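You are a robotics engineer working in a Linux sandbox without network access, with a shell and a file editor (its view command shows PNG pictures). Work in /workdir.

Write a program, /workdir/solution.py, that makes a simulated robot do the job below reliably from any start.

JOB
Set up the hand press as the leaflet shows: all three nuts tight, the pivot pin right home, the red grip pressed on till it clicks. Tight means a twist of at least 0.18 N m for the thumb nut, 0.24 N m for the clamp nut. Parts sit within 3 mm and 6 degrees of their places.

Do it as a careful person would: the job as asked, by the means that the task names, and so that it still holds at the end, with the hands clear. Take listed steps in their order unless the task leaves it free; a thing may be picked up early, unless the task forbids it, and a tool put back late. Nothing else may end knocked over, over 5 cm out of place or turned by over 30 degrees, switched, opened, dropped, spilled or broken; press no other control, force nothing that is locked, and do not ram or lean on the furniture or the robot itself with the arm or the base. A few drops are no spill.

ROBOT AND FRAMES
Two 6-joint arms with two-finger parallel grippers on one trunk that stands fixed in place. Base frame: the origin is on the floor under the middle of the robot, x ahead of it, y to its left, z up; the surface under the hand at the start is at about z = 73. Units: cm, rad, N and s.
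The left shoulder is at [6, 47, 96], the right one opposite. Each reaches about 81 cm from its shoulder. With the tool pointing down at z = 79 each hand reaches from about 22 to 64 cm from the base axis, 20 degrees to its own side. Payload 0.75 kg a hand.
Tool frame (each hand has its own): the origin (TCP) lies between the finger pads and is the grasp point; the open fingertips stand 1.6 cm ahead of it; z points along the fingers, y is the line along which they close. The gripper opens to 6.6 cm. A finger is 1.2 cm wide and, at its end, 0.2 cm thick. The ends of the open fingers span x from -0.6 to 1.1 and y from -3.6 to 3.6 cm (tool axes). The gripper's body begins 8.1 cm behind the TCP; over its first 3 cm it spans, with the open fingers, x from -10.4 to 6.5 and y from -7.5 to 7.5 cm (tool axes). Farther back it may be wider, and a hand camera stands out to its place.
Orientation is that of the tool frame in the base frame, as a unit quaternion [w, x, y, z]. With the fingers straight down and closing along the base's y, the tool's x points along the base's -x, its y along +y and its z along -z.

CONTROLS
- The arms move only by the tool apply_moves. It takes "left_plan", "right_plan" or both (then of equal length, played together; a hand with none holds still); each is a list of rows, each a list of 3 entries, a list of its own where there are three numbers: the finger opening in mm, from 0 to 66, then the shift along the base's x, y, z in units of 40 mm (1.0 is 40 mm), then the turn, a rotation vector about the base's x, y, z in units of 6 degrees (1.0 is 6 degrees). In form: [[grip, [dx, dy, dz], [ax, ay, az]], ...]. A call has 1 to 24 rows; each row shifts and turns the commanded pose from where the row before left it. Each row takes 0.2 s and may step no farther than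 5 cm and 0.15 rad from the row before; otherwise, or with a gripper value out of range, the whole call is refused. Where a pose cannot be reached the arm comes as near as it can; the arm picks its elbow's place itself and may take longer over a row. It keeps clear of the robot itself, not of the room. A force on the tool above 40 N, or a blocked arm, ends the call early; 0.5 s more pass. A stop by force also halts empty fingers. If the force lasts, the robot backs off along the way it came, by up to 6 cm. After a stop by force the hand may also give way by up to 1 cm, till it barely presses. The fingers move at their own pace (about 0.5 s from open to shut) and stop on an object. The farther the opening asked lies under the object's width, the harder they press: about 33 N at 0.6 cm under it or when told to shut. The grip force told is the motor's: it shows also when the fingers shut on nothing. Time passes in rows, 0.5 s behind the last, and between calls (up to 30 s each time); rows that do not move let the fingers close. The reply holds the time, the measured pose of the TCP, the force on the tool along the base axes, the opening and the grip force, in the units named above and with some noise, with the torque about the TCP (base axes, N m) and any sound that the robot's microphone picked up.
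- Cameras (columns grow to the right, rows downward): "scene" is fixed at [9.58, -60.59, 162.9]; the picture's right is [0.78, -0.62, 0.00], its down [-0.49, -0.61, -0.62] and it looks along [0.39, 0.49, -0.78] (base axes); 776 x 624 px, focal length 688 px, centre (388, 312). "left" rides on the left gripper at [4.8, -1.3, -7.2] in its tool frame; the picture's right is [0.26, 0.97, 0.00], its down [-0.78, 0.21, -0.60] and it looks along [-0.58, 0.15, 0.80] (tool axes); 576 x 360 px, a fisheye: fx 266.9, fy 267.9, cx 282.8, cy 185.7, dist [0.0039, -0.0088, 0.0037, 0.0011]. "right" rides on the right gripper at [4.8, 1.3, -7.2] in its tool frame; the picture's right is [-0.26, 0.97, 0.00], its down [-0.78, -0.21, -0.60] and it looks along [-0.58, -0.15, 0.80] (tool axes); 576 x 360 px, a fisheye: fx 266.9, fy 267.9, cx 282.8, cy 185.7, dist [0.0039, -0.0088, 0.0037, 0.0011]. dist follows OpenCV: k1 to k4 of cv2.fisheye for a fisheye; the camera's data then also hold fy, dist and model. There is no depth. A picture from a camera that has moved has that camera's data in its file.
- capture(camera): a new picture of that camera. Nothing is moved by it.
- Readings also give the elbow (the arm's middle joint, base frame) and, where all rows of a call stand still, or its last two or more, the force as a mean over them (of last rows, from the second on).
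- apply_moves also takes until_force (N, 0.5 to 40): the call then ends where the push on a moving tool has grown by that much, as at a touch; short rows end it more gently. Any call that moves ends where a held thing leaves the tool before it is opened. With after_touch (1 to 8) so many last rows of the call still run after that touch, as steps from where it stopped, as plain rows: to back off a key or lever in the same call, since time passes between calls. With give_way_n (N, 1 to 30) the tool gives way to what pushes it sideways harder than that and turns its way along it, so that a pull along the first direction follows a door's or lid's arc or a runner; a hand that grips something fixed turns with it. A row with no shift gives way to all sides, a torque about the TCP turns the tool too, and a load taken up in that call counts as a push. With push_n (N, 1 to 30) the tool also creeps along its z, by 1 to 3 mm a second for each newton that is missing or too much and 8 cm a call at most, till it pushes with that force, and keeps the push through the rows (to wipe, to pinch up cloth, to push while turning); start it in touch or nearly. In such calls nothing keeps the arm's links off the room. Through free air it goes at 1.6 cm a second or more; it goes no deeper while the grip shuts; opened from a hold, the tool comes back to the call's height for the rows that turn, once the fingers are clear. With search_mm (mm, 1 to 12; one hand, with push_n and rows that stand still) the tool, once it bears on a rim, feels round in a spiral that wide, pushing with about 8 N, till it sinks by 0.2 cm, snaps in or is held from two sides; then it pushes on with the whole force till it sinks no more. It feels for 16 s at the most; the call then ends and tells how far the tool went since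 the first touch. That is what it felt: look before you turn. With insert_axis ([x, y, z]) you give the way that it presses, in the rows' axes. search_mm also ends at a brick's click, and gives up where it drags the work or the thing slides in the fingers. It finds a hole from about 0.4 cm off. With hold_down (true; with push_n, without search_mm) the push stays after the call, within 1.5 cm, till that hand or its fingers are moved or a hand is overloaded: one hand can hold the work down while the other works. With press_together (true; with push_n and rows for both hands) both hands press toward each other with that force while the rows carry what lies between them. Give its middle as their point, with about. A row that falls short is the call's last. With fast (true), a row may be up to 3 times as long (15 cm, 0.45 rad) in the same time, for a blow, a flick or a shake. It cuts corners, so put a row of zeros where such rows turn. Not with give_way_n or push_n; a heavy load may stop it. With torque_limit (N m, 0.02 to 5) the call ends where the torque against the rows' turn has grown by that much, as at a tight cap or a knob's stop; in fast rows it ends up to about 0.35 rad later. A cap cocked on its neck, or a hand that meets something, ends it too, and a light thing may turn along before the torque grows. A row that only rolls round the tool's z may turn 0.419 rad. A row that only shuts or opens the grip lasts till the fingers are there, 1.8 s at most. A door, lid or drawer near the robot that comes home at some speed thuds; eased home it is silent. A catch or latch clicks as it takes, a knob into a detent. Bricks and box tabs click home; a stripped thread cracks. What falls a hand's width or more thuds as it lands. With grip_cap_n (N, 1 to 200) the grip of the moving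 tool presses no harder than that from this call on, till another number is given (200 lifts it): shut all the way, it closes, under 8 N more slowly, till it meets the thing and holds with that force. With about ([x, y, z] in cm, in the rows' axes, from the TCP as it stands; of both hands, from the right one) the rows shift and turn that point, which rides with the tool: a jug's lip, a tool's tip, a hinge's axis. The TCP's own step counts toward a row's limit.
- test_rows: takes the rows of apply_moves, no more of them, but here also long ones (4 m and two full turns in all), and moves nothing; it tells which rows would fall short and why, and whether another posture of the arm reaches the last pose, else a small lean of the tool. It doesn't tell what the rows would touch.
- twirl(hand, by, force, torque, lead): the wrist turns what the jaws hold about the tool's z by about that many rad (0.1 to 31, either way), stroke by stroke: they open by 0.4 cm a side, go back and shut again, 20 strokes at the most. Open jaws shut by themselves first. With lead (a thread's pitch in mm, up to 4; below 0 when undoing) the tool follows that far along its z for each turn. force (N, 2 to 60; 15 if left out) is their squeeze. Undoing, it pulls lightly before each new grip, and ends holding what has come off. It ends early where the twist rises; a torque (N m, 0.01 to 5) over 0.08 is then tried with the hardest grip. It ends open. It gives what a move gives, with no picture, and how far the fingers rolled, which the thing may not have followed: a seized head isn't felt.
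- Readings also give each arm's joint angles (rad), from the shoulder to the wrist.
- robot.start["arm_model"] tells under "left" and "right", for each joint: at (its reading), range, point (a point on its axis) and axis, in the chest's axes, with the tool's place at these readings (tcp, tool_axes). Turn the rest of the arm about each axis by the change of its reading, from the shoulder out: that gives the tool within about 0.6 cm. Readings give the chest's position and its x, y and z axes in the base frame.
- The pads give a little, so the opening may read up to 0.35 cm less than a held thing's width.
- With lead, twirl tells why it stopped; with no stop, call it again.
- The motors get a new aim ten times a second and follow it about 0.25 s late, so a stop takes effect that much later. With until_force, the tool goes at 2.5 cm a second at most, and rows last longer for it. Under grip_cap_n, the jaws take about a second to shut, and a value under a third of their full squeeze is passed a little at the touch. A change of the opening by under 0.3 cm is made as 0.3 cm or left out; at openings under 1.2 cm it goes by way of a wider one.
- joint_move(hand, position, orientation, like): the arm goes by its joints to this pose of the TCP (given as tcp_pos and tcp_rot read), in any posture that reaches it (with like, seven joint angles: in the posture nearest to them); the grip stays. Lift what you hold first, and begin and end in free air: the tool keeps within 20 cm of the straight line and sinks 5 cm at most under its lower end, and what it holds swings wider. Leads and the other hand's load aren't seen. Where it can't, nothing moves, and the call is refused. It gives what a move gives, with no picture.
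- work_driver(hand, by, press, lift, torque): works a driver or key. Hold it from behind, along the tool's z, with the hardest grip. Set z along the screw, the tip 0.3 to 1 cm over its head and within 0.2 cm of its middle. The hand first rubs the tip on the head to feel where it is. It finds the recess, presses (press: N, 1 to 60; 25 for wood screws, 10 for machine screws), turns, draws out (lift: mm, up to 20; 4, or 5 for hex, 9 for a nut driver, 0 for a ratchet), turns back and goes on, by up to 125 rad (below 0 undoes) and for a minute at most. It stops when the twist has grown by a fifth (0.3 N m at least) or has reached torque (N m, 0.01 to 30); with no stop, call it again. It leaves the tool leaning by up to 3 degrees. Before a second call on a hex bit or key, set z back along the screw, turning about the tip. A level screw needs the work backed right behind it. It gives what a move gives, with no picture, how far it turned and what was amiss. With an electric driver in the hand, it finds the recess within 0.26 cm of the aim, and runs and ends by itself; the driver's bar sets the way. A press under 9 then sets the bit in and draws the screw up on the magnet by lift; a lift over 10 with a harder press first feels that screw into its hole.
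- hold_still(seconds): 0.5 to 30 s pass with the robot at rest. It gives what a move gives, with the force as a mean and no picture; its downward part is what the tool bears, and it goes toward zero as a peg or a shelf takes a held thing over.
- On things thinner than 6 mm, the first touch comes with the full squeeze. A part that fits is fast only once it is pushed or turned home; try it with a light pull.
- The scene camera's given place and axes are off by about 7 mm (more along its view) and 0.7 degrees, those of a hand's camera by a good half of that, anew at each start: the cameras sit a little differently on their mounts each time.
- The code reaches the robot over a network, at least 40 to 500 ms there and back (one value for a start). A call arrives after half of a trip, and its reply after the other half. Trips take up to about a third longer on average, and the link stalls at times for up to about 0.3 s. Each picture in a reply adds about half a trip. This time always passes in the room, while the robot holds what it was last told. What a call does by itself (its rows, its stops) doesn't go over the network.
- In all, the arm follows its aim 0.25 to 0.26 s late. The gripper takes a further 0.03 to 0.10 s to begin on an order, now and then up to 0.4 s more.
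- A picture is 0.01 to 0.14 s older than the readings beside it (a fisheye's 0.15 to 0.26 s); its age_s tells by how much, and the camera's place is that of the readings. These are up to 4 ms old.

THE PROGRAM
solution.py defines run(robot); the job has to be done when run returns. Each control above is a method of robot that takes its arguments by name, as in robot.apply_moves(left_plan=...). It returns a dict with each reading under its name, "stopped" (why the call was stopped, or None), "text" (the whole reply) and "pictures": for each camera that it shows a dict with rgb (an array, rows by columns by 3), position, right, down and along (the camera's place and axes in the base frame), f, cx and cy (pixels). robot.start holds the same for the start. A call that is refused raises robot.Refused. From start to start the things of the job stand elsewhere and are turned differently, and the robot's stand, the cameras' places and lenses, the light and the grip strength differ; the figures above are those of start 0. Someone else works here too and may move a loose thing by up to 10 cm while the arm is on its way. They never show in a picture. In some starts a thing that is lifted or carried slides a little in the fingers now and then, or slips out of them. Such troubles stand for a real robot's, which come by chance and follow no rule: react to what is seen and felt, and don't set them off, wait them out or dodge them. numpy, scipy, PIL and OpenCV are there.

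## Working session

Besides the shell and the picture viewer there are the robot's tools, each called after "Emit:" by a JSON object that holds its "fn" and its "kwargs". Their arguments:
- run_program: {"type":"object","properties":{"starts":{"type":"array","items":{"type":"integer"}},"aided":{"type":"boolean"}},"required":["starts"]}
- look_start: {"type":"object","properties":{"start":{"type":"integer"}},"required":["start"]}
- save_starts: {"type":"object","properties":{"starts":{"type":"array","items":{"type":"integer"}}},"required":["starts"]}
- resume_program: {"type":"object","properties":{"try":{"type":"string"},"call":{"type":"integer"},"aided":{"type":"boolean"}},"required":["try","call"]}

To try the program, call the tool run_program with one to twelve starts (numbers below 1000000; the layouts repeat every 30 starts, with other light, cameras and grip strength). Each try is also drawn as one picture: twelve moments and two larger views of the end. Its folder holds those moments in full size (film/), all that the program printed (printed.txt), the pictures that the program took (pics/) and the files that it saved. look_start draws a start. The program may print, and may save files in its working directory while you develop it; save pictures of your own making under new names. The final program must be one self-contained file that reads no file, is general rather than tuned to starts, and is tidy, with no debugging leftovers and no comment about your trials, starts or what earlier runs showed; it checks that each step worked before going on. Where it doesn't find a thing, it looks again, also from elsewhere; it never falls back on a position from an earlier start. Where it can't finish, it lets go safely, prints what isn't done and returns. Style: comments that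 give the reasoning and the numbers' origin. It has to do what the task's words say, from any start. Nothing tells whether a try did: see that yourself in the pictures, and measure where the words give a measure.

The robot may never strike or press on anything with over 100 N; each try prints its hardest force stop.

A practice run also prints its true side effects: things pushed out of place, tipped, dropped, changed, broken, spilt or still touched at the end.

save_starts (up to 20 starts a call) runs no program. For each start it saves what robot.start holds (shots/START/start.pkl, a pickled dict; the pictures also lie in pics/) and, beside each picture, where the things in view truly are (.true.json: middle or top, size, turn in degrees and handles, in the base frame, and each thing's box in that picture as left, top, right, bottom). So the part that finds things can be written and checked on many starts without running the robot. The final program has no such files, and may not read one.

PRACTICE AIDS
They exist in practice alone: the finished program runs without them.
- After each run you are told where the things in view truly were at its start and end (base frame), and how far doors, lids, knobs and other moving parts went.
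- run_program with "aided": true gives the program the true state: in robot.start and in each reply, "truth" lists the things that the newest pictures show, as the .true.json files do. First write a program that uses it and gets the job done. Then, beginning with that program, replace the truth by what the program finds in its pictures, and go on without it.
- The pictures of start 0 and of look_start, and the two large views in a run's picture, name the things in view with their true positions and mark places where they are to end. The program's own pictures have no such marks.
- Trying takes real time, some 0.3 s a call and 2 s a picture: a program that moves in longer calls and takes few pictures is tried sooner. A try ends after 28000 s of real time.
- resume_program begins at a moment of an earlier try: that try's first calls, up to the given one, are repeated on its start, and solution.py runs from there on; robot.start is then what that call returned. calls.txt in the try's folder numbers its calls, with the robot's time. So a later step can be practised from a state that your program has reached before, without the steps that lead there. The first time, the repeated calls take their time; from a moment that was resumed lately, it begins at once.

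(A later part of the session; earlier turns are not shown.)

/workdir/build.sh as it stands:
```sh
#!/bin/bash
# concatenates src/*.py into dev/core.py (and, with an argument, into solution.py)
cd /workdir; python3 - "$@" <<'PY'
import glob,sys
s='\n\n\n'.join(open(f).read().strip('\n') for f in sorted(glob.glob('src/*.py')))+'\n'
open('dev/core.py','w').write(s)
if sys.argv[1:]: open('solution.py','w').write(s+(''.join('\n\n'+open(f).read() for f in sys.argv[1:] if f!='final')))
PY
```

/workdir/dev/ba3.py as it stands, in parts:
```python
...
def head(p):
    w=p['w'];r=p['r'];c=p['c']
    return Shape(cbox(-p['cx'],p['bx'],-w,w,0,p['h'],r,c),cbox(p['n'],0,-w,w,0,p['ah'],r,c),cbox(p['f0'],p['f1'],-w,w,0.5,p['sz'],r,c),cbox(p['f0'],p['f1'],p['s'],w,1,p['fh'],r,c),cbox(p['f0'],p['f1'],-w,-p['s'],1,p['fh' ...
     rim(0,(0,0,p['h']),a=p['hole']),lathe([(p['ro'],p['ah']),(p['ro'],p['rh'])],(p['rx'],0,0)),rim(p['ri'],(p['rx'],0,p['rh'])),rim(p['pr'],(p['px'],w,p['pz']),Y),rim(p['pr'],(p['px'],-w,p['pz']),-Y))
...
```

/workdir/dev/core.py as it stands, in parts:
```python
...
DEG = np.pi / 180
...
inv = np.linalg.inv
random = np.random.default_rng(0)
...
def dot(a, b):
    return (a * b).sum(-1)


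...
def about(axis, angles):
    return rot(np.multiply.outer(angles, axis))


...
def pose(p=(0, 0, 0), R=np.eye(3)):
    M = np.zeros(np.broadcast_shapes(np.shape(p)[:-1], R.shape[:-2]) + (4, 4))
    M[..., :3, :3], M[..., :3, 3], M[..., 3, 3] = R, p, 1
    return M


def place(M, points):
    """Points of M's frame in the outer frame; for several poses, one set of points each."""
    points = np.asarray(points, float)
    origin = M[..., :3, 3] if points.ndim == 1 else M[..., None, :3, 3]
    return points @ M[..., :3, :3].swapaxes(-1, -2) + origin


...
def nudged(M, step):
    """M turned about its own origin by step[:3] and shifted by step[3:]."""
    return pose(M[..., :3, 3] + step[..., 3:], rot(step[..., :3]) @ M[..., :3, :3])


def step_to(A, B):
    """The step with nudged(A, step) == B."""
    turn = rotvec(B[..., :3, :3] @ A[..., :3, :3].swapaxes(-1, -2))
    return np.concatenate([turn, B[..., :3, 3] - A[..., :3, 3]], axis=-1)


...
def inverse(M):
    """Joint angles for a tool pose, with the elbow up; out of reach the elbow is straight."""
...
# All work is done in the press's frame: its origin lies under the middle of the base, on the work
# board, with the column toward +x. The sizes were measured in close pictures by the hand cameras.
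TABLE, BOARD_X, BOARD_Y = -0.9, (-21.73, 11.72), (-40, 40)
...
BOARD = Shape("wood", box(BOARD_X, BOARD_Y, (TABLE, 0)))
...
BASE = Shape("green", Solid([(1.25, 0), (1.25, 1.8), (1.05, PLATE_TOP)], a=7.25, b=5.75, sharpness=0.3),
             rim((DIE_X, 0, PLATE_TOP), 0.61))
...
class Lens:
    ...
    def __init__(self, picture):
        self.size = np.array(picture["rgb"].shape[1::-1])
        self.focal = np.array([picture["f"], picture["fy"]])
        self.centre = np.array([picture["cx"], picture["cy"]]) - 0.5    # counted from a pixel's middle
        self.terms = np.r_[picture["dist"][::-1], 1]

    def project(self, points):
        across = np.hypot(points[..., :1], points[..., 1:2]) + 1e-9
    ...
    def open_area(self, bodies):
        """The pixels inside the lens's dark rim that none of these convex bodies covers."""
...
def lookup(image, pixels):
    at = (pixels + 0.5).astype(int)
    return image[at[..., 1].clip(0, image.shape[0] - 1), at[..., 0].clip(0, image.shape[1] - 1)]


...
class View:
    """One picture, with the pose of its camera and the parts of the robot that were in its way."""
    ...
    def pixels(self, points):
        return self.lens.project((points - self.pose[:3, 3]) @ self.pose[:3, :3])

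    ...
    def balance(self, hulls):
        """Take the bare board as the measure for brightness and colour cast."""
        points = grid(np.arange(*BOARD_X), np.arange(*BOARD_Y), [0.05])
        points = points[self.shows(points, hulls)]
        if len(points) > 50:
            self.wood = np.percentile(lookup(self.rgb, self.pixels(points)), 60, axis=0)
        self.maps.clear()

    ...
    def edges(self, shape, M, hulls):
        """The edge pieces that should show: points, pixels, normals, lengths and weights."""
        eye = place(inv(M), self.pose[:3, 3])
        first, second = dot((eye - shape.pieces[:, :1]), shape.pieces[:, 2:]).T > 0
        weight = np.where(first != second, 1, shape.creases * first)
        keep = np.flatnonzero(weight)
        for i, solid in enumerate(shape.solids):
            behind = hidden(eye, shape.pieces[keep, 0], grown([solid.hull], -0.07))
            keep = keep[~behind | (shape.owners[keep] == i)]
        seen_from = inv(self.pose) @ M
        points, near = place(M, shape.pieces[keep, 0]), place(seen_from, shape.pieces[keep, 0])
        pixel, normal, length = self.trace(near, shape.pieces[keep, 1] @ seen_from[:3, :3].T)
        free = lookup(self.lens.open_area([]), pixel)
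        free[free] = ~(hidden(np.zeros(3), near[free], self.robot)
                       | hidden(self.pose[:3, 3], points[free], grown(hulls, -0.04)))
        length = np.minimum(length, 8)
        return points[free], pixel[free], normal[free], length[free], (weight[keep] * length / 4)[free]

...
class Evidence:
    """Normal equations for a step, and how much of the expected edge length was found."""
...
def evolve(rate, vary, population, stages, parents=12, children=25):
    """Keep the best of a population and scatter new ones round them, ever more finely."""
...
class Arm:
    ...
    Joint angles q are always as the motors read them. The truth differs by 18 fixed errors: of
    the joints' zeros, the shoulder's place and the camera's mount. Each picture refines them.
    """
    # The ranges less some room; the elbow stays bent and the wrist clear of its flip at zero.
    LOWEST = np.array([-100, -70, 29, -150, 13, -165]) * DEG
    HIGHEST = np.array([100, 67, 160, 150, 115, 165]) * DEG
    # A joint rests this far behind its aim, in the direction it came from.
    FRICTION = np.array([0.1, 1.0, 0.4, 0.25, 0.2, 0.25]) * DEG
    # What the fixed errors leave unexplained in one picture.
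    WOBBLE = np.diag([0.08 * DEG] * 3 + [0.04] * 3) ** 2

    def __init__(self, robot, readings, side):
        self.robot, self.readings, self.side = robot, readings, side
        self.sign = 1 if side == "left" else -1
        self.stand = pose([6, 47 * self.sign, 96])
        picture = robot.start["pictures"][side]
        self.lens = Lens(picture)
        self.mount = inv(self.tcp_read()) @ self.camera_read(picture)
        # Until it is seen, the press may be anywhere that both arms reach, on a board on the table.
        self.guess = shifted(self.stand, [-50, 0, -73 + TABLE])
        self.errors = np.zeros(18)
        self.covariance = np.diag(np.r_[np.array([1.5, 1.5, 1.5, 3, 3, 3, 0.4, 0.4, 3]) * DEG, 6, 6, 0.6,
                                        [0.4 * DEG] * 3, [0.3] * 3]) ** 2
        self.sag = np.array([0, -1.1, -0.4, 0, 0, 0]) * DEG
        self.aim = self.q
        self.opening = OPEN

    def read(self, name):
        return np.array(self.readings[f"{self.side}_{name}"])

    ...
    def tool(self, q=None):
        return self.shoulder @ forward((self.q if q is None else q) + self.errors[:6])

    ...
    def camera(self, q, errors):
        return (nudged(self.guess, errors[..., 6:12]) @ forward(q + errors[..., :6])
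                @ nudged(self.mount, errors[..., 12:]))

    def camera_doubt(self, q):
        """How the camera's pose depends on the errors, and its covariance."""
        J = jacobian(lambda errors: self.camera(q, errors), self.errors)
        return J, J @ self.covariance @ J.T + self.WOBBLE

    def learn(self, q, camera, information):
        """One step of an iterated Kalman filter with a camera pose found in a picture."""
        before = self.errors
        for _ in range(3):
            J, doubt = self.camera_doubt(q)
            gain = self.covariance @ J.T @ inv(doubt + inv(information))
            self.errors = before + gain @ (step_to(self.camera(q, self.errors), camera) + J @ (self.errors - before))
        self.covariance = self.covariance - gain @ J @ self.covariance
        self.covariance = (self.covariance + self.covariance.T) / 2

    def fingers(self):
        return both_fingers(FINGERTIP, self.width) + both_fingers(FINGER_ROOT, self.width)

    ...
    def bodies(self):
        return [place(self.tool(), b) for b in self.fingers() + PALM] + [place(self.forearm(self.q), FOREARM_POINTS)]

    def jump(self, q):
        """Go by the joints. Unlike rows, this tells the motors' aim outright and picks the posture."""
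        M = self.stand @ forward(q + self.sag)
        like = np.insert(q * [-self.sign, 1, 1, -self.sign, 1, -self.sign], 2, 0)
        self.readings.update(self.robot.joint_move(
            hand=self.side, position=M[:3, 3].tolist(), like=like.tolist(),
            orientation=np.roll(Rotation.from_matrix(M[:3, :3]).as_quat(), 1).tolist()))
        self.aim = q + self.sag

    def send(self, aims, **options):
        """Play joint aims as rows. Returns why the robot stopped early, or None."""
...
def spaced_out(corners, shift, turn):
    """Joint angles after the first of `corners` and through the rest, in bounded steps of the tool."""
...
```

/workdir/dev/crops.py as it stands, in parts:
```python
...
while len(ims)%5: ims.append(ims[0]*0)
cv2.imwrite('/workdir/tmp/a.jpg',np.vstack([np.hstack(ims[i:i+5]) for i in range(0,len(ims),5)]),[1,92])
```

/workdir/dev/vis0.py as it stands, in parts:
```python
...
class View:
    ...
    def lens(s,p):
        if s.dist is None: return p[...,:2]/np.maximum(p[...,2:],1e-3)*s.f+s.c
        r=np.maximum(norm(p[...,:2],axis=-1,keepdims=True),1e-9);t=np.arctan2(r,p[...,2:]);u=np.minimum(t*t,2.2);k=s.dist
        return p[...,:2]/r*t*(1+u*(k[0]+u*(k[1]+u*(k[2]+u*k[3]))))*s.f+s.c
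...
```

```bash
cd /workdir && cut -c1-190 runs/011_start5/log.txt; cut -c1-25 runs/011_start18/log.txt | tr '\n' ' '; cat > dev/replay.py <<'EOF'
import os;os.environ['OMP_NUM_THREADS']='1';os.environ['OPENBLAS_NUM_THREADS']='1'
import sys,pickle,time,glob,json
from core import *
import core
cv2.setNumThreads(1)
np.set_printoptions(precision=2,suppress=True,linewidth=200)
K6=np.r_[[1/DEG]*3,[10]*3]
def calls(run):
    with open(f'/workdir/runs/{run}/calls.pkl','rb') as f:
        while True:
            try: n,kw,o=pickle.load(f)
            except Exception: return
            for p in (o.get('pictures') or {}).values(): p['rgb']=cv2.imdecode(p['rgb'],1)
            yield n,kw,o
class Fake:
    def capture(s,camera): return s.out
def replay(run,cls=None,n=99):
    it=calls(run);r=Fake();r.start=next(it)[2];c=(cls or Eyes)(r);V=[]
    for name,kw,o in it:
        if name=='capture':
            r.out=o;V.append(c.look(c.arms[kw['camera']=='right']))
            if len(V)>=n: break
        else: c.readings.update(o)
    return c,V
def draw(v,things,z=1,crop=None):
    im=cv2.resize(v.rgb[...,::-1],None,fx=z,fy=z,interpolation=cv2.INTER_CUBIC).copy()
    things=[t for t in things if t.pose is not None]
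    for t in things:
        H=[s.hull@inv(o.pose) for o in things if o is not t for s in o.shape.solids]
        for u in v.edges(t.shape,t.pose,H)[1]: cv2.circle(im,tuple(np.round(((u+0.5)*z-0.5)*8).astype(int).tolist()),6,(255,0,255),-1,cv2.LINE_AA,3)
    if crop is not None: im=cv2.getRectSubPix(im,(crop[1],crop[1]),tuple(((v.pixels(crop[0])+.5)*z).clip(0,5000).tolist()))
    return im
def sheet(I,n,name='/workdir/tmp/a.jpg'):
    I=list(I);I+=[I[0]*0]*(-len(I)%n);cv2.imwrite(name,np.vstack([np.hstack(I[i:i+n]) for i in range(0,len(I),n)]))
EOF
cd dev; python3 -c "
from replay import *
c,V=replay('011_start5')
I=[]
for v in V[1:]:
    im=draw(v,c.things);im[cv2.Canny(v.open.astype(np.uint8)*255,1,2)>0]=(0,255,255);I.append(im)
sheet(I,3)"
```

```text
left support 0.85 cpu 0.6 [-12.79   8.76  39.82] [-0.33  0.76  0.31  1.11 -0.52  1.45] [ 0.38 -1.05 -0.15] [ 0.   -0.    0.04] [-0.23  1.41 -4.18 -0.05  2.01  0.35]
right support 0.81 cpu 0.7 [-12.7  -13.56  42.05] [-0.25 -0.7  -0.51  5.4  -1.34  1.4 ] [-0.06 -2.67  0.06] [ 0.   -0.   -0.01] [ 0.26  1.32 -3.31 -0.04  1.74 -0.21]
   TEXT 9 left joints allow a turn about the tool's z of: [2.793, -3.142]
left support 0.82 cpu 0.4 [-16.09  30.28  27.22] [-0.01 -0.15  0.24  1.14  0.73  3.07] [-0.21 -2.9  -0.6 ] [0.41 0.03 0.52] [-0.17 -0.64 -0.13 -0.37  0.17  0.16]
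   TEXT 11 left joints allow a turn about the tool's z of: [1.396, -4.538]
   TEXT 12 left joints allow a turn about the tool's z of: [0.349, -5.585]
left support 0.82 cpu 0.3 [ 5.32 12.89 35.2 ] [ 0.02  0.1  -0.19  0.91  0.71  2.93] [-0.38 -2.85 -0.43] [0.35 0.26 0.65] [-0.27 -0.83 -0.74  0.47  0.01 -0.2 ]
   TEXT 14 left joints allow a turn about the tool's z of: [0.349, -5.585]
left support 0.90 cpu 0.1 [ 4.04 29.75 26.92] [-0.02  0.16 -0.31  0.88  0.73  2.8 ] [-0.35 -2.64 -0.25] [0.3  0.32 0.82] [ 0.03 -1.7   0.12  0.53 -0.23 -0.31]
   TEXT 16 left joints allow a turn about the tool's z of: [0.349, -5.585]
left support 0.70 cpu 0.4 [-29.26  16.91  28.43] [-0.03  0.25 -0.38  0.88  0.74  2.8 ] [-0.38 -2.62 -0.2 ] [0.29 0.33 0.84] [-0.43 -0.78 -0.04  0.38  0.2  -0.4 ]
   TEXT 18 left joints allow a turn about the tool's z of: [1.745, -4.363]
   TEXT 19 left joints allow a turn about the tool's z of: [2.967, -2.967]
   TEXT 20 right joints allow a turn about the tool's z of: [2.967, -3.142]
right support 0.48 cpu 0.4 [-14.62 -25.26  26.41] [ 0.01 -2.38  1.48  4.88 -1.59  2.49] [ 0.77 -2.64 -0.36] [ 0.07 -0.31  0.23] [-0.   -0.08 -0.7   0.35 -0.03 -0.36]
   TEXT 22 right joints allow a turn about the tool's z of: [2.967, -2.967]
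right support 0.57 cpu 0.3 [ -1.92 -28.72  27.68] [-0.27 -1.38  1.14  4.56 -2.44  1.57] [-0.17 -2.73  0.27] [-0.23  0.15  0.05] [ 0.18 -0.73 -0.53  0.48 -0.53  0.07]
   TEXT 24 right joints allow a turn about the tool's z of: [3.142, -2.793]
right support 0.62 cpu 0.3 [-13.09 -31.41  27.99] [-0.2  -1.2   0.46  4.27 -1.74  1.56] [-0.61 -2.89  0.73] [-0.62  0.03  0.53] [-0.2  -1.1   0.02  0.26  0.17 -0.57]
   TEXT 26 right joints allow a turn about the tool's z of: [2.967, -2.967]
right support 0.59 cpu 0.3 [-22.81 -50.15  27.5 ] [-0.16 -2.23  0.83  4.7  -2.1   1.78] [-0.18 -3.08  0.48] [-0.43  0.03  0.43] [-0.11  0.4  -0.55  0.31  0.37 -0.27]
   TEXT 28 right joints allow a turn about the tool's z of: [2.967, -2.967]
left support 0.84 cpu 0.6 right support 0.77 cpu 0.    TEXT 9 left joints all left support 0.30 cpu 0.3    TEXT 11 left joints al    TEXT 12 left joints al left support 0.36 cpu 0.3    TEXT 14 left joints al left support 0.52 cpu 0.4    TEXT 16 left joints al left support 0.34 cpu 0.4    TEXT 18 left joints al    TEXT 19 right joints a right support 0.79 cpu 0.    TEXT 21 right joints a    TEXT 22 right joints a right support 0.83 cpu 0.    TEXT 24 right joints a    TEXT 25 right joints a right support 0.83 cpu 0.    TEXT 27 right joints a right support 0.77 cpu 0.    TEXT 29 right joints a    TEXT 30 right joints a 
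```

View /workdir/tmp/a.jpg

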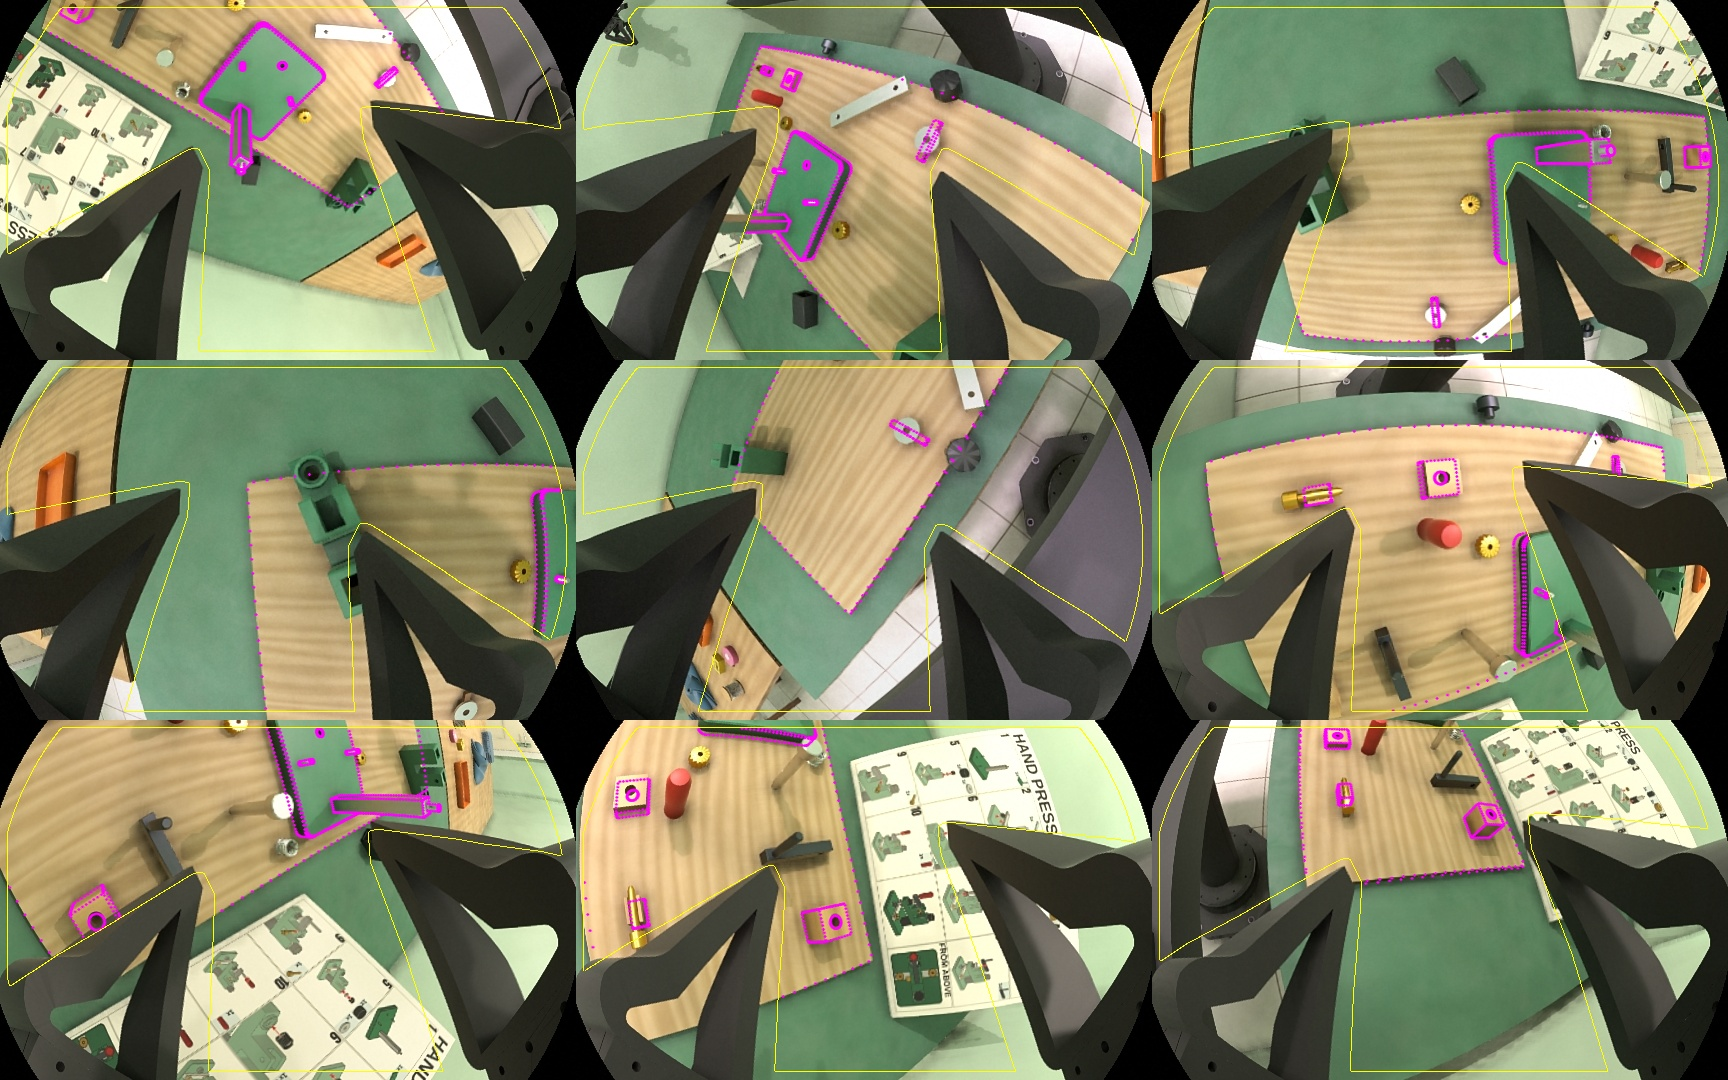

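```bash
cd /workdir && cat > dev/ed.py <<'EOF'
import glob,re
def _find(text):
    F=[f for f in sorted(glob.glob('/workdir/src/*.py')) if text in open(f).read()]
    assert len(F)==1,(text[:60],F);s=open(F[0]).read();assert s.count(text)==1,('twice',text[:60]);return F[0],s
def sub(a,b):
    f,s=_find(a);open(f,'w').write(s.replace(a,b))
def redef(head,new):
    """replace the def/class whose first line starts with head (including its indent)"""
    f,s=_find('\n'+head);i=s.index('\n'+head)+1;ind=len(head)-len(head.lstrip())
    m=re.compile(r'\n+ {0,%d}\S'%ind).search(s,i);j=m.start() if m else len(s.rstrip('\n'))
    if not new.strip(): i=len(s[:i].rstrip('\n'))
    open(f,'w').write(s[:i]+new.strip('\n')+s[j:])
EOF
cd dev; python3 - <<'EOF'
from ed import *
redef("    def camera_doubt(",'''
    def camera_slopes(self, qs):
        """For each of the joint angles, the camera's pose and its steps per unit of each error."""
        trials = self.errors + 1e-5 * np.eye(19, 18, -1)
        cameras = self.camera(np.repeat(qs, 19, axis=0), np.tile(trials, (len(qs), 1)))
        steps = step_to(np.repeat(cameras[::19], 19, axis=0), cameras) / 1e-5
        return cameras[::19], steps.reshape(-1, 19, 6)[:, 1:].swapaxes(1, 2)

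    def camera_doubt(self, q):
        J = self.camera_slopes([q])[1][0]
        return J @ self.covariance @ J.T + self.WOBBLE
''')
redef("    def learn(",'''
    def learn(self, q, camera, information):
        """Fit the errors anew to all camera poses found so far; one that doesn't agree counts less."""
        self.sightings.append((q, camera, inv(inv(information) + self.WOBBLE)))
        qs, cameras, weights = map(np.array, zip(*self.sightings))
        for tolerance in (1e4, 100, 12, 12):
            expected, J = self.camera_slopes(qs)
            misses = step_to(expected, cameras)[..., None]
            pull = J.swapaxes(1, 2) @ weights / (1 + misses.swapaxes(1, 2) @ weights @ misses / tolerance)
            self.covariance = inv((pull @ J).sum(0) + inv(self.SPREAD))
            self.errors += self.covariance @ ((pull @ misses).sum(0)[:, 0] - inv(self.SPREAD) @ self.errors)
''')
sub('''        self.errors = np.zeros(18)
        self.covariance = np.diag(np.r_[np.array([1.5, 1.5, 1.5, 3, 3, 3, 0.4, 0.4, 3]) * DEG, 6, 6, 0.6,
                                        [0.4 * DEG] * 3, [0.3] * 3]) ** 2
''','''        self.errors, self.covariance, self.sightings = np.zeros(18), self.SPREAD, []
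''')
sub('''    # What the fixed errors leave unexplained in one picture.
''','''    # How large the fixed errors may be, and what they leave unexplained in one picture.
    SPREAD = np.diag([*np.array([1, 0.7, 0.7, 3, 3, 3, 0.3, 0.3, 2]) * DEG, 6, 6, 0.5,
                      *[0.3 * DEG] * 3, 0.3, 0.3, 0.3]) ** 2
''')
redef("    def look(",'''
    def look(self, arm):
        """A picture whose camera is placed by the board and the press; the arm learns from it."""
        rgb, q = arm.capture()
        expected, doubt = arm.camera(q, arm.errors), arm.camera_doubt(q)
        own = [place(inv(expected) @ arm.tool(q), points) for points in arm.fingers()]
        view = View(rgb, arm.lens, expected, own + [place(inv(expected), b) for b in self.other(arm).bodies()])
        fits = [self.fit_camera(view, expected, expected, doubt)]
        while len(fits) < 4 and max(fit[1].support for fit in fits) < 0.72 and len(arm.sightings) < 6:
            fits.append(self.fit_camera(view, self.search_camera(view, expected, doubt), expected, doubt))
        view.pose, evidence = max(fits, key=lambda fit: fit[1].found - 0.3 * fit[1].expected)
        view.support = evidence.support
        if view.support > 0.55:
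            information = evidence.information + 0.01 * np.eye(6)
            arm.learn(q, nudged(view.pose, -inv(information) @ evidence.pull), information)
        else:
            view.pose = expected
        view.tool = arm.tool(q)
        view.balance(self.hulls())
        return view
''')
redef("    def search_camera(",'''
    def search_camera(self, view, expected, doubt):
        """The camera pose within the doubt that best lays the board and base on their colours."""
        def rate(steps, blur):
            worlds = view.pose @ inv(nudged(expected, steps))
            found, length = sum(np.array(view.rate(shape, worlds, blur)) for shape in (BOARD, BASE))
            return found / (length + 600) - 0.002 * dot(steps @ inv(doubt), steps)

        def vary(steps, scale):
            # Differences between good poses point along the valley in which the best one lies.
            along = random.permutation(steps) - random.permutation(steps)
            return steps + 0.4 * along + scale * random.multivariate_normal(np.zeros(6), doubt, len(steps))

        stages = [(14, 0.3), (14, 0.15), (7, 0.1), (7, 0.05), (4, 0.03), (4, 0)]
        return nudged(expected, evolve(rate, vary, vary(np.zeros((1000, 6)), 1), stages)[0])
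''')
redef("    def fit_camera(",'''
    def fit_camera(self, view, start, expected, doubt):
        step, view.pose = np.zeros(6), start
        for reach in (7, 4, 2, 2, 2):
            view.pose = nudged(view.pose, -step)
            evidence = sum((view.evidence(t.shape, t.pose, self.hulls([t]), reach, view.pose[:3, 3])
                            for t in self.things if t.fitted), Evidence())
            step = inv(evidence.information + inv(doubt)) @ (evidence.pull + inv(doubt) @ step_to(expected, view.pose))
        return view.pose, evidence
''')
sub('''                turn = about(Z, -arm.sign * (1.0 + 0.2 * attempt * (-1) ** attempt)) @ about(Y, np.pi - 0.1)
                arm.jump(inverse(inv(arm.stand) @ pose([42, arm.sign * (6 + attempt), 108], turn)))
                if self.look(arm).support > 0.4:
''','''                turn = about(Z, -arm.sign * (0.9 + 0.15 * attempt * (-1) ** attempt)) @ about(Y, np.pi - 0.3)
                arm.jump(inverse(inv(arm.stand) @ pose([42, arm.sign * (10 + 2 * attempt), 108], turn)))
                self.look(arm)
                if arm.sightings:
''')
sub("free = lookup(self.lens.open_area([]), pixel)","free = lookup(self.lens.lit, pixel)")
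sub("        self.terms = np.r_[picture[\"dist\"][::-1], 1]\n","        self.terms = np.r_[picture[\"dist\"][::-1], 1]\n        self.lit = self.open_area([])\n")
sub("        self.aim = q + self.sag\n","        self.aim = q + self.sag\n        self.send([self.aim])\n")
EOF
sed -i "s/'chest','commanded'/'chest','left joints','right joints'/" x_log.py; sed -i "s/print('cpu',time.process_time())/log('cpu',time.process_time())/" x_survey.py; cd ..; ./build.sh dev/x_log.py dev/x_survey.py; cd dev;  python3 -c "
from replay import *
for r in ('011_start5','011_start18'):
    t=time.time();c,V=replay(r);print([round(float(v.support),2) for v in V],time.time()-t)
    for a in c.arms: print(a.errors[:9]/DEG,a.errors[9:12],a.errors[15:]);print(np.array([step_to(a.camera(q,a.errors),C)*K6 for q,C,W in a.sightings]))
"
```

```text
[0.85, 0.8, 0.82, 0.83, 0.9, 0.72, 0.88, 0.82, 0.76, 0.85] 4.117387533187866
[-0.06  0.2  -0.32  0.9   0.73  2.78  0.   -0.06 -0.24] [-0.36 -2.62 -0.22] [0.3  0.34 0.83]
[[-0.   -0.04  0.04 -0.15  0.19  0.13]
 [-0.03  0.    0.02 -0.07 -0.12  0.06]
 [-0.03 -0.02 -0.02 -0.1  -0.3  -0.31]
 [-0.26 -0.02 -0.08  0.31  1.96 -0.71]
 [-0.02  0.06 -0.    0.14  0.24  0.47]]
[-0.23 -0.31 -0.19  4.97 -1.15  1.27  0.27  0.12 -0.92] [-0.76 -3.02 -0.11] [-0.53 -0.19  0.02]
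[[ 0.72 -0.74 -0.1   1.04  0.28  5.28]
 [ 0.    0.43  0.02  0.11  0.16 -0.84]
 [-0.05  0.11 -0.04  0.1  -0.36 -1.48]
 [-0.09 -0.16 -0.01 -1.25  0.23  0.48]
 [ 0.12 -0.13 -0.03  0.75 -0.26 -0.79]]
[0.82, 0.77, 0.56, 0.35, 0.56, 0.4, 0.78, 0.82, 0.83, 0.76] 5.353490591049194
[ 0.13 -1.37 -0.01 -0.6  -3.9   2.8  -0.83  0.11  0.51] [-2.77 -2.79  0.53] [-0.51  0.31  0.43]
[[-1.04 -0.61 -0.65  4.5  -0.36 -0.71]
 [-0.05  0.11 -0.09 -0.5   0.31 -0.22]
 [-0.52  0.15  0.07  1.63  3.68 -2.2 ]]
[ 0.21  0.09 -0.09 -3.31 -0.35  3.19 -0.27  0.14  0.83] [-0.66 -2.21  0.18] [ 0.52 -0.39 -0.6 ]
[[ 0.02  0.14 -0.08  0.25  0.23  0.34]
 [ 0.   -0.05  0.12  0.04 -0.18 -0.67]
 [-0.05 -0.01  0.02 -0.1  -0.13  0.12]
 [ 0.01 -0.    0.02 -0.07  0.14  0.3 ]
 [-0.05 -0.02 -0.08 -0.03  0.35 -0.44]]
```

```bash
cd /workdir/dev; python3 - <<'EOF'
from ed import *
sub("np.vstack([spaced_out(corners, 4, 0.13), goal])","np.vstack([spaced_out(corners, 4, 0.13), goal, goal, goal])")
sub("*[0.3 * DEG] * 3, 0.3, 0.3, 0.3]","*[0.3 * DEG] * 3, 0.4, 0.4, 0.4]")
EOF
cd ..; ./build.sh dev/x_log.py dev/x_survey.py
```

```text
(no output)
```

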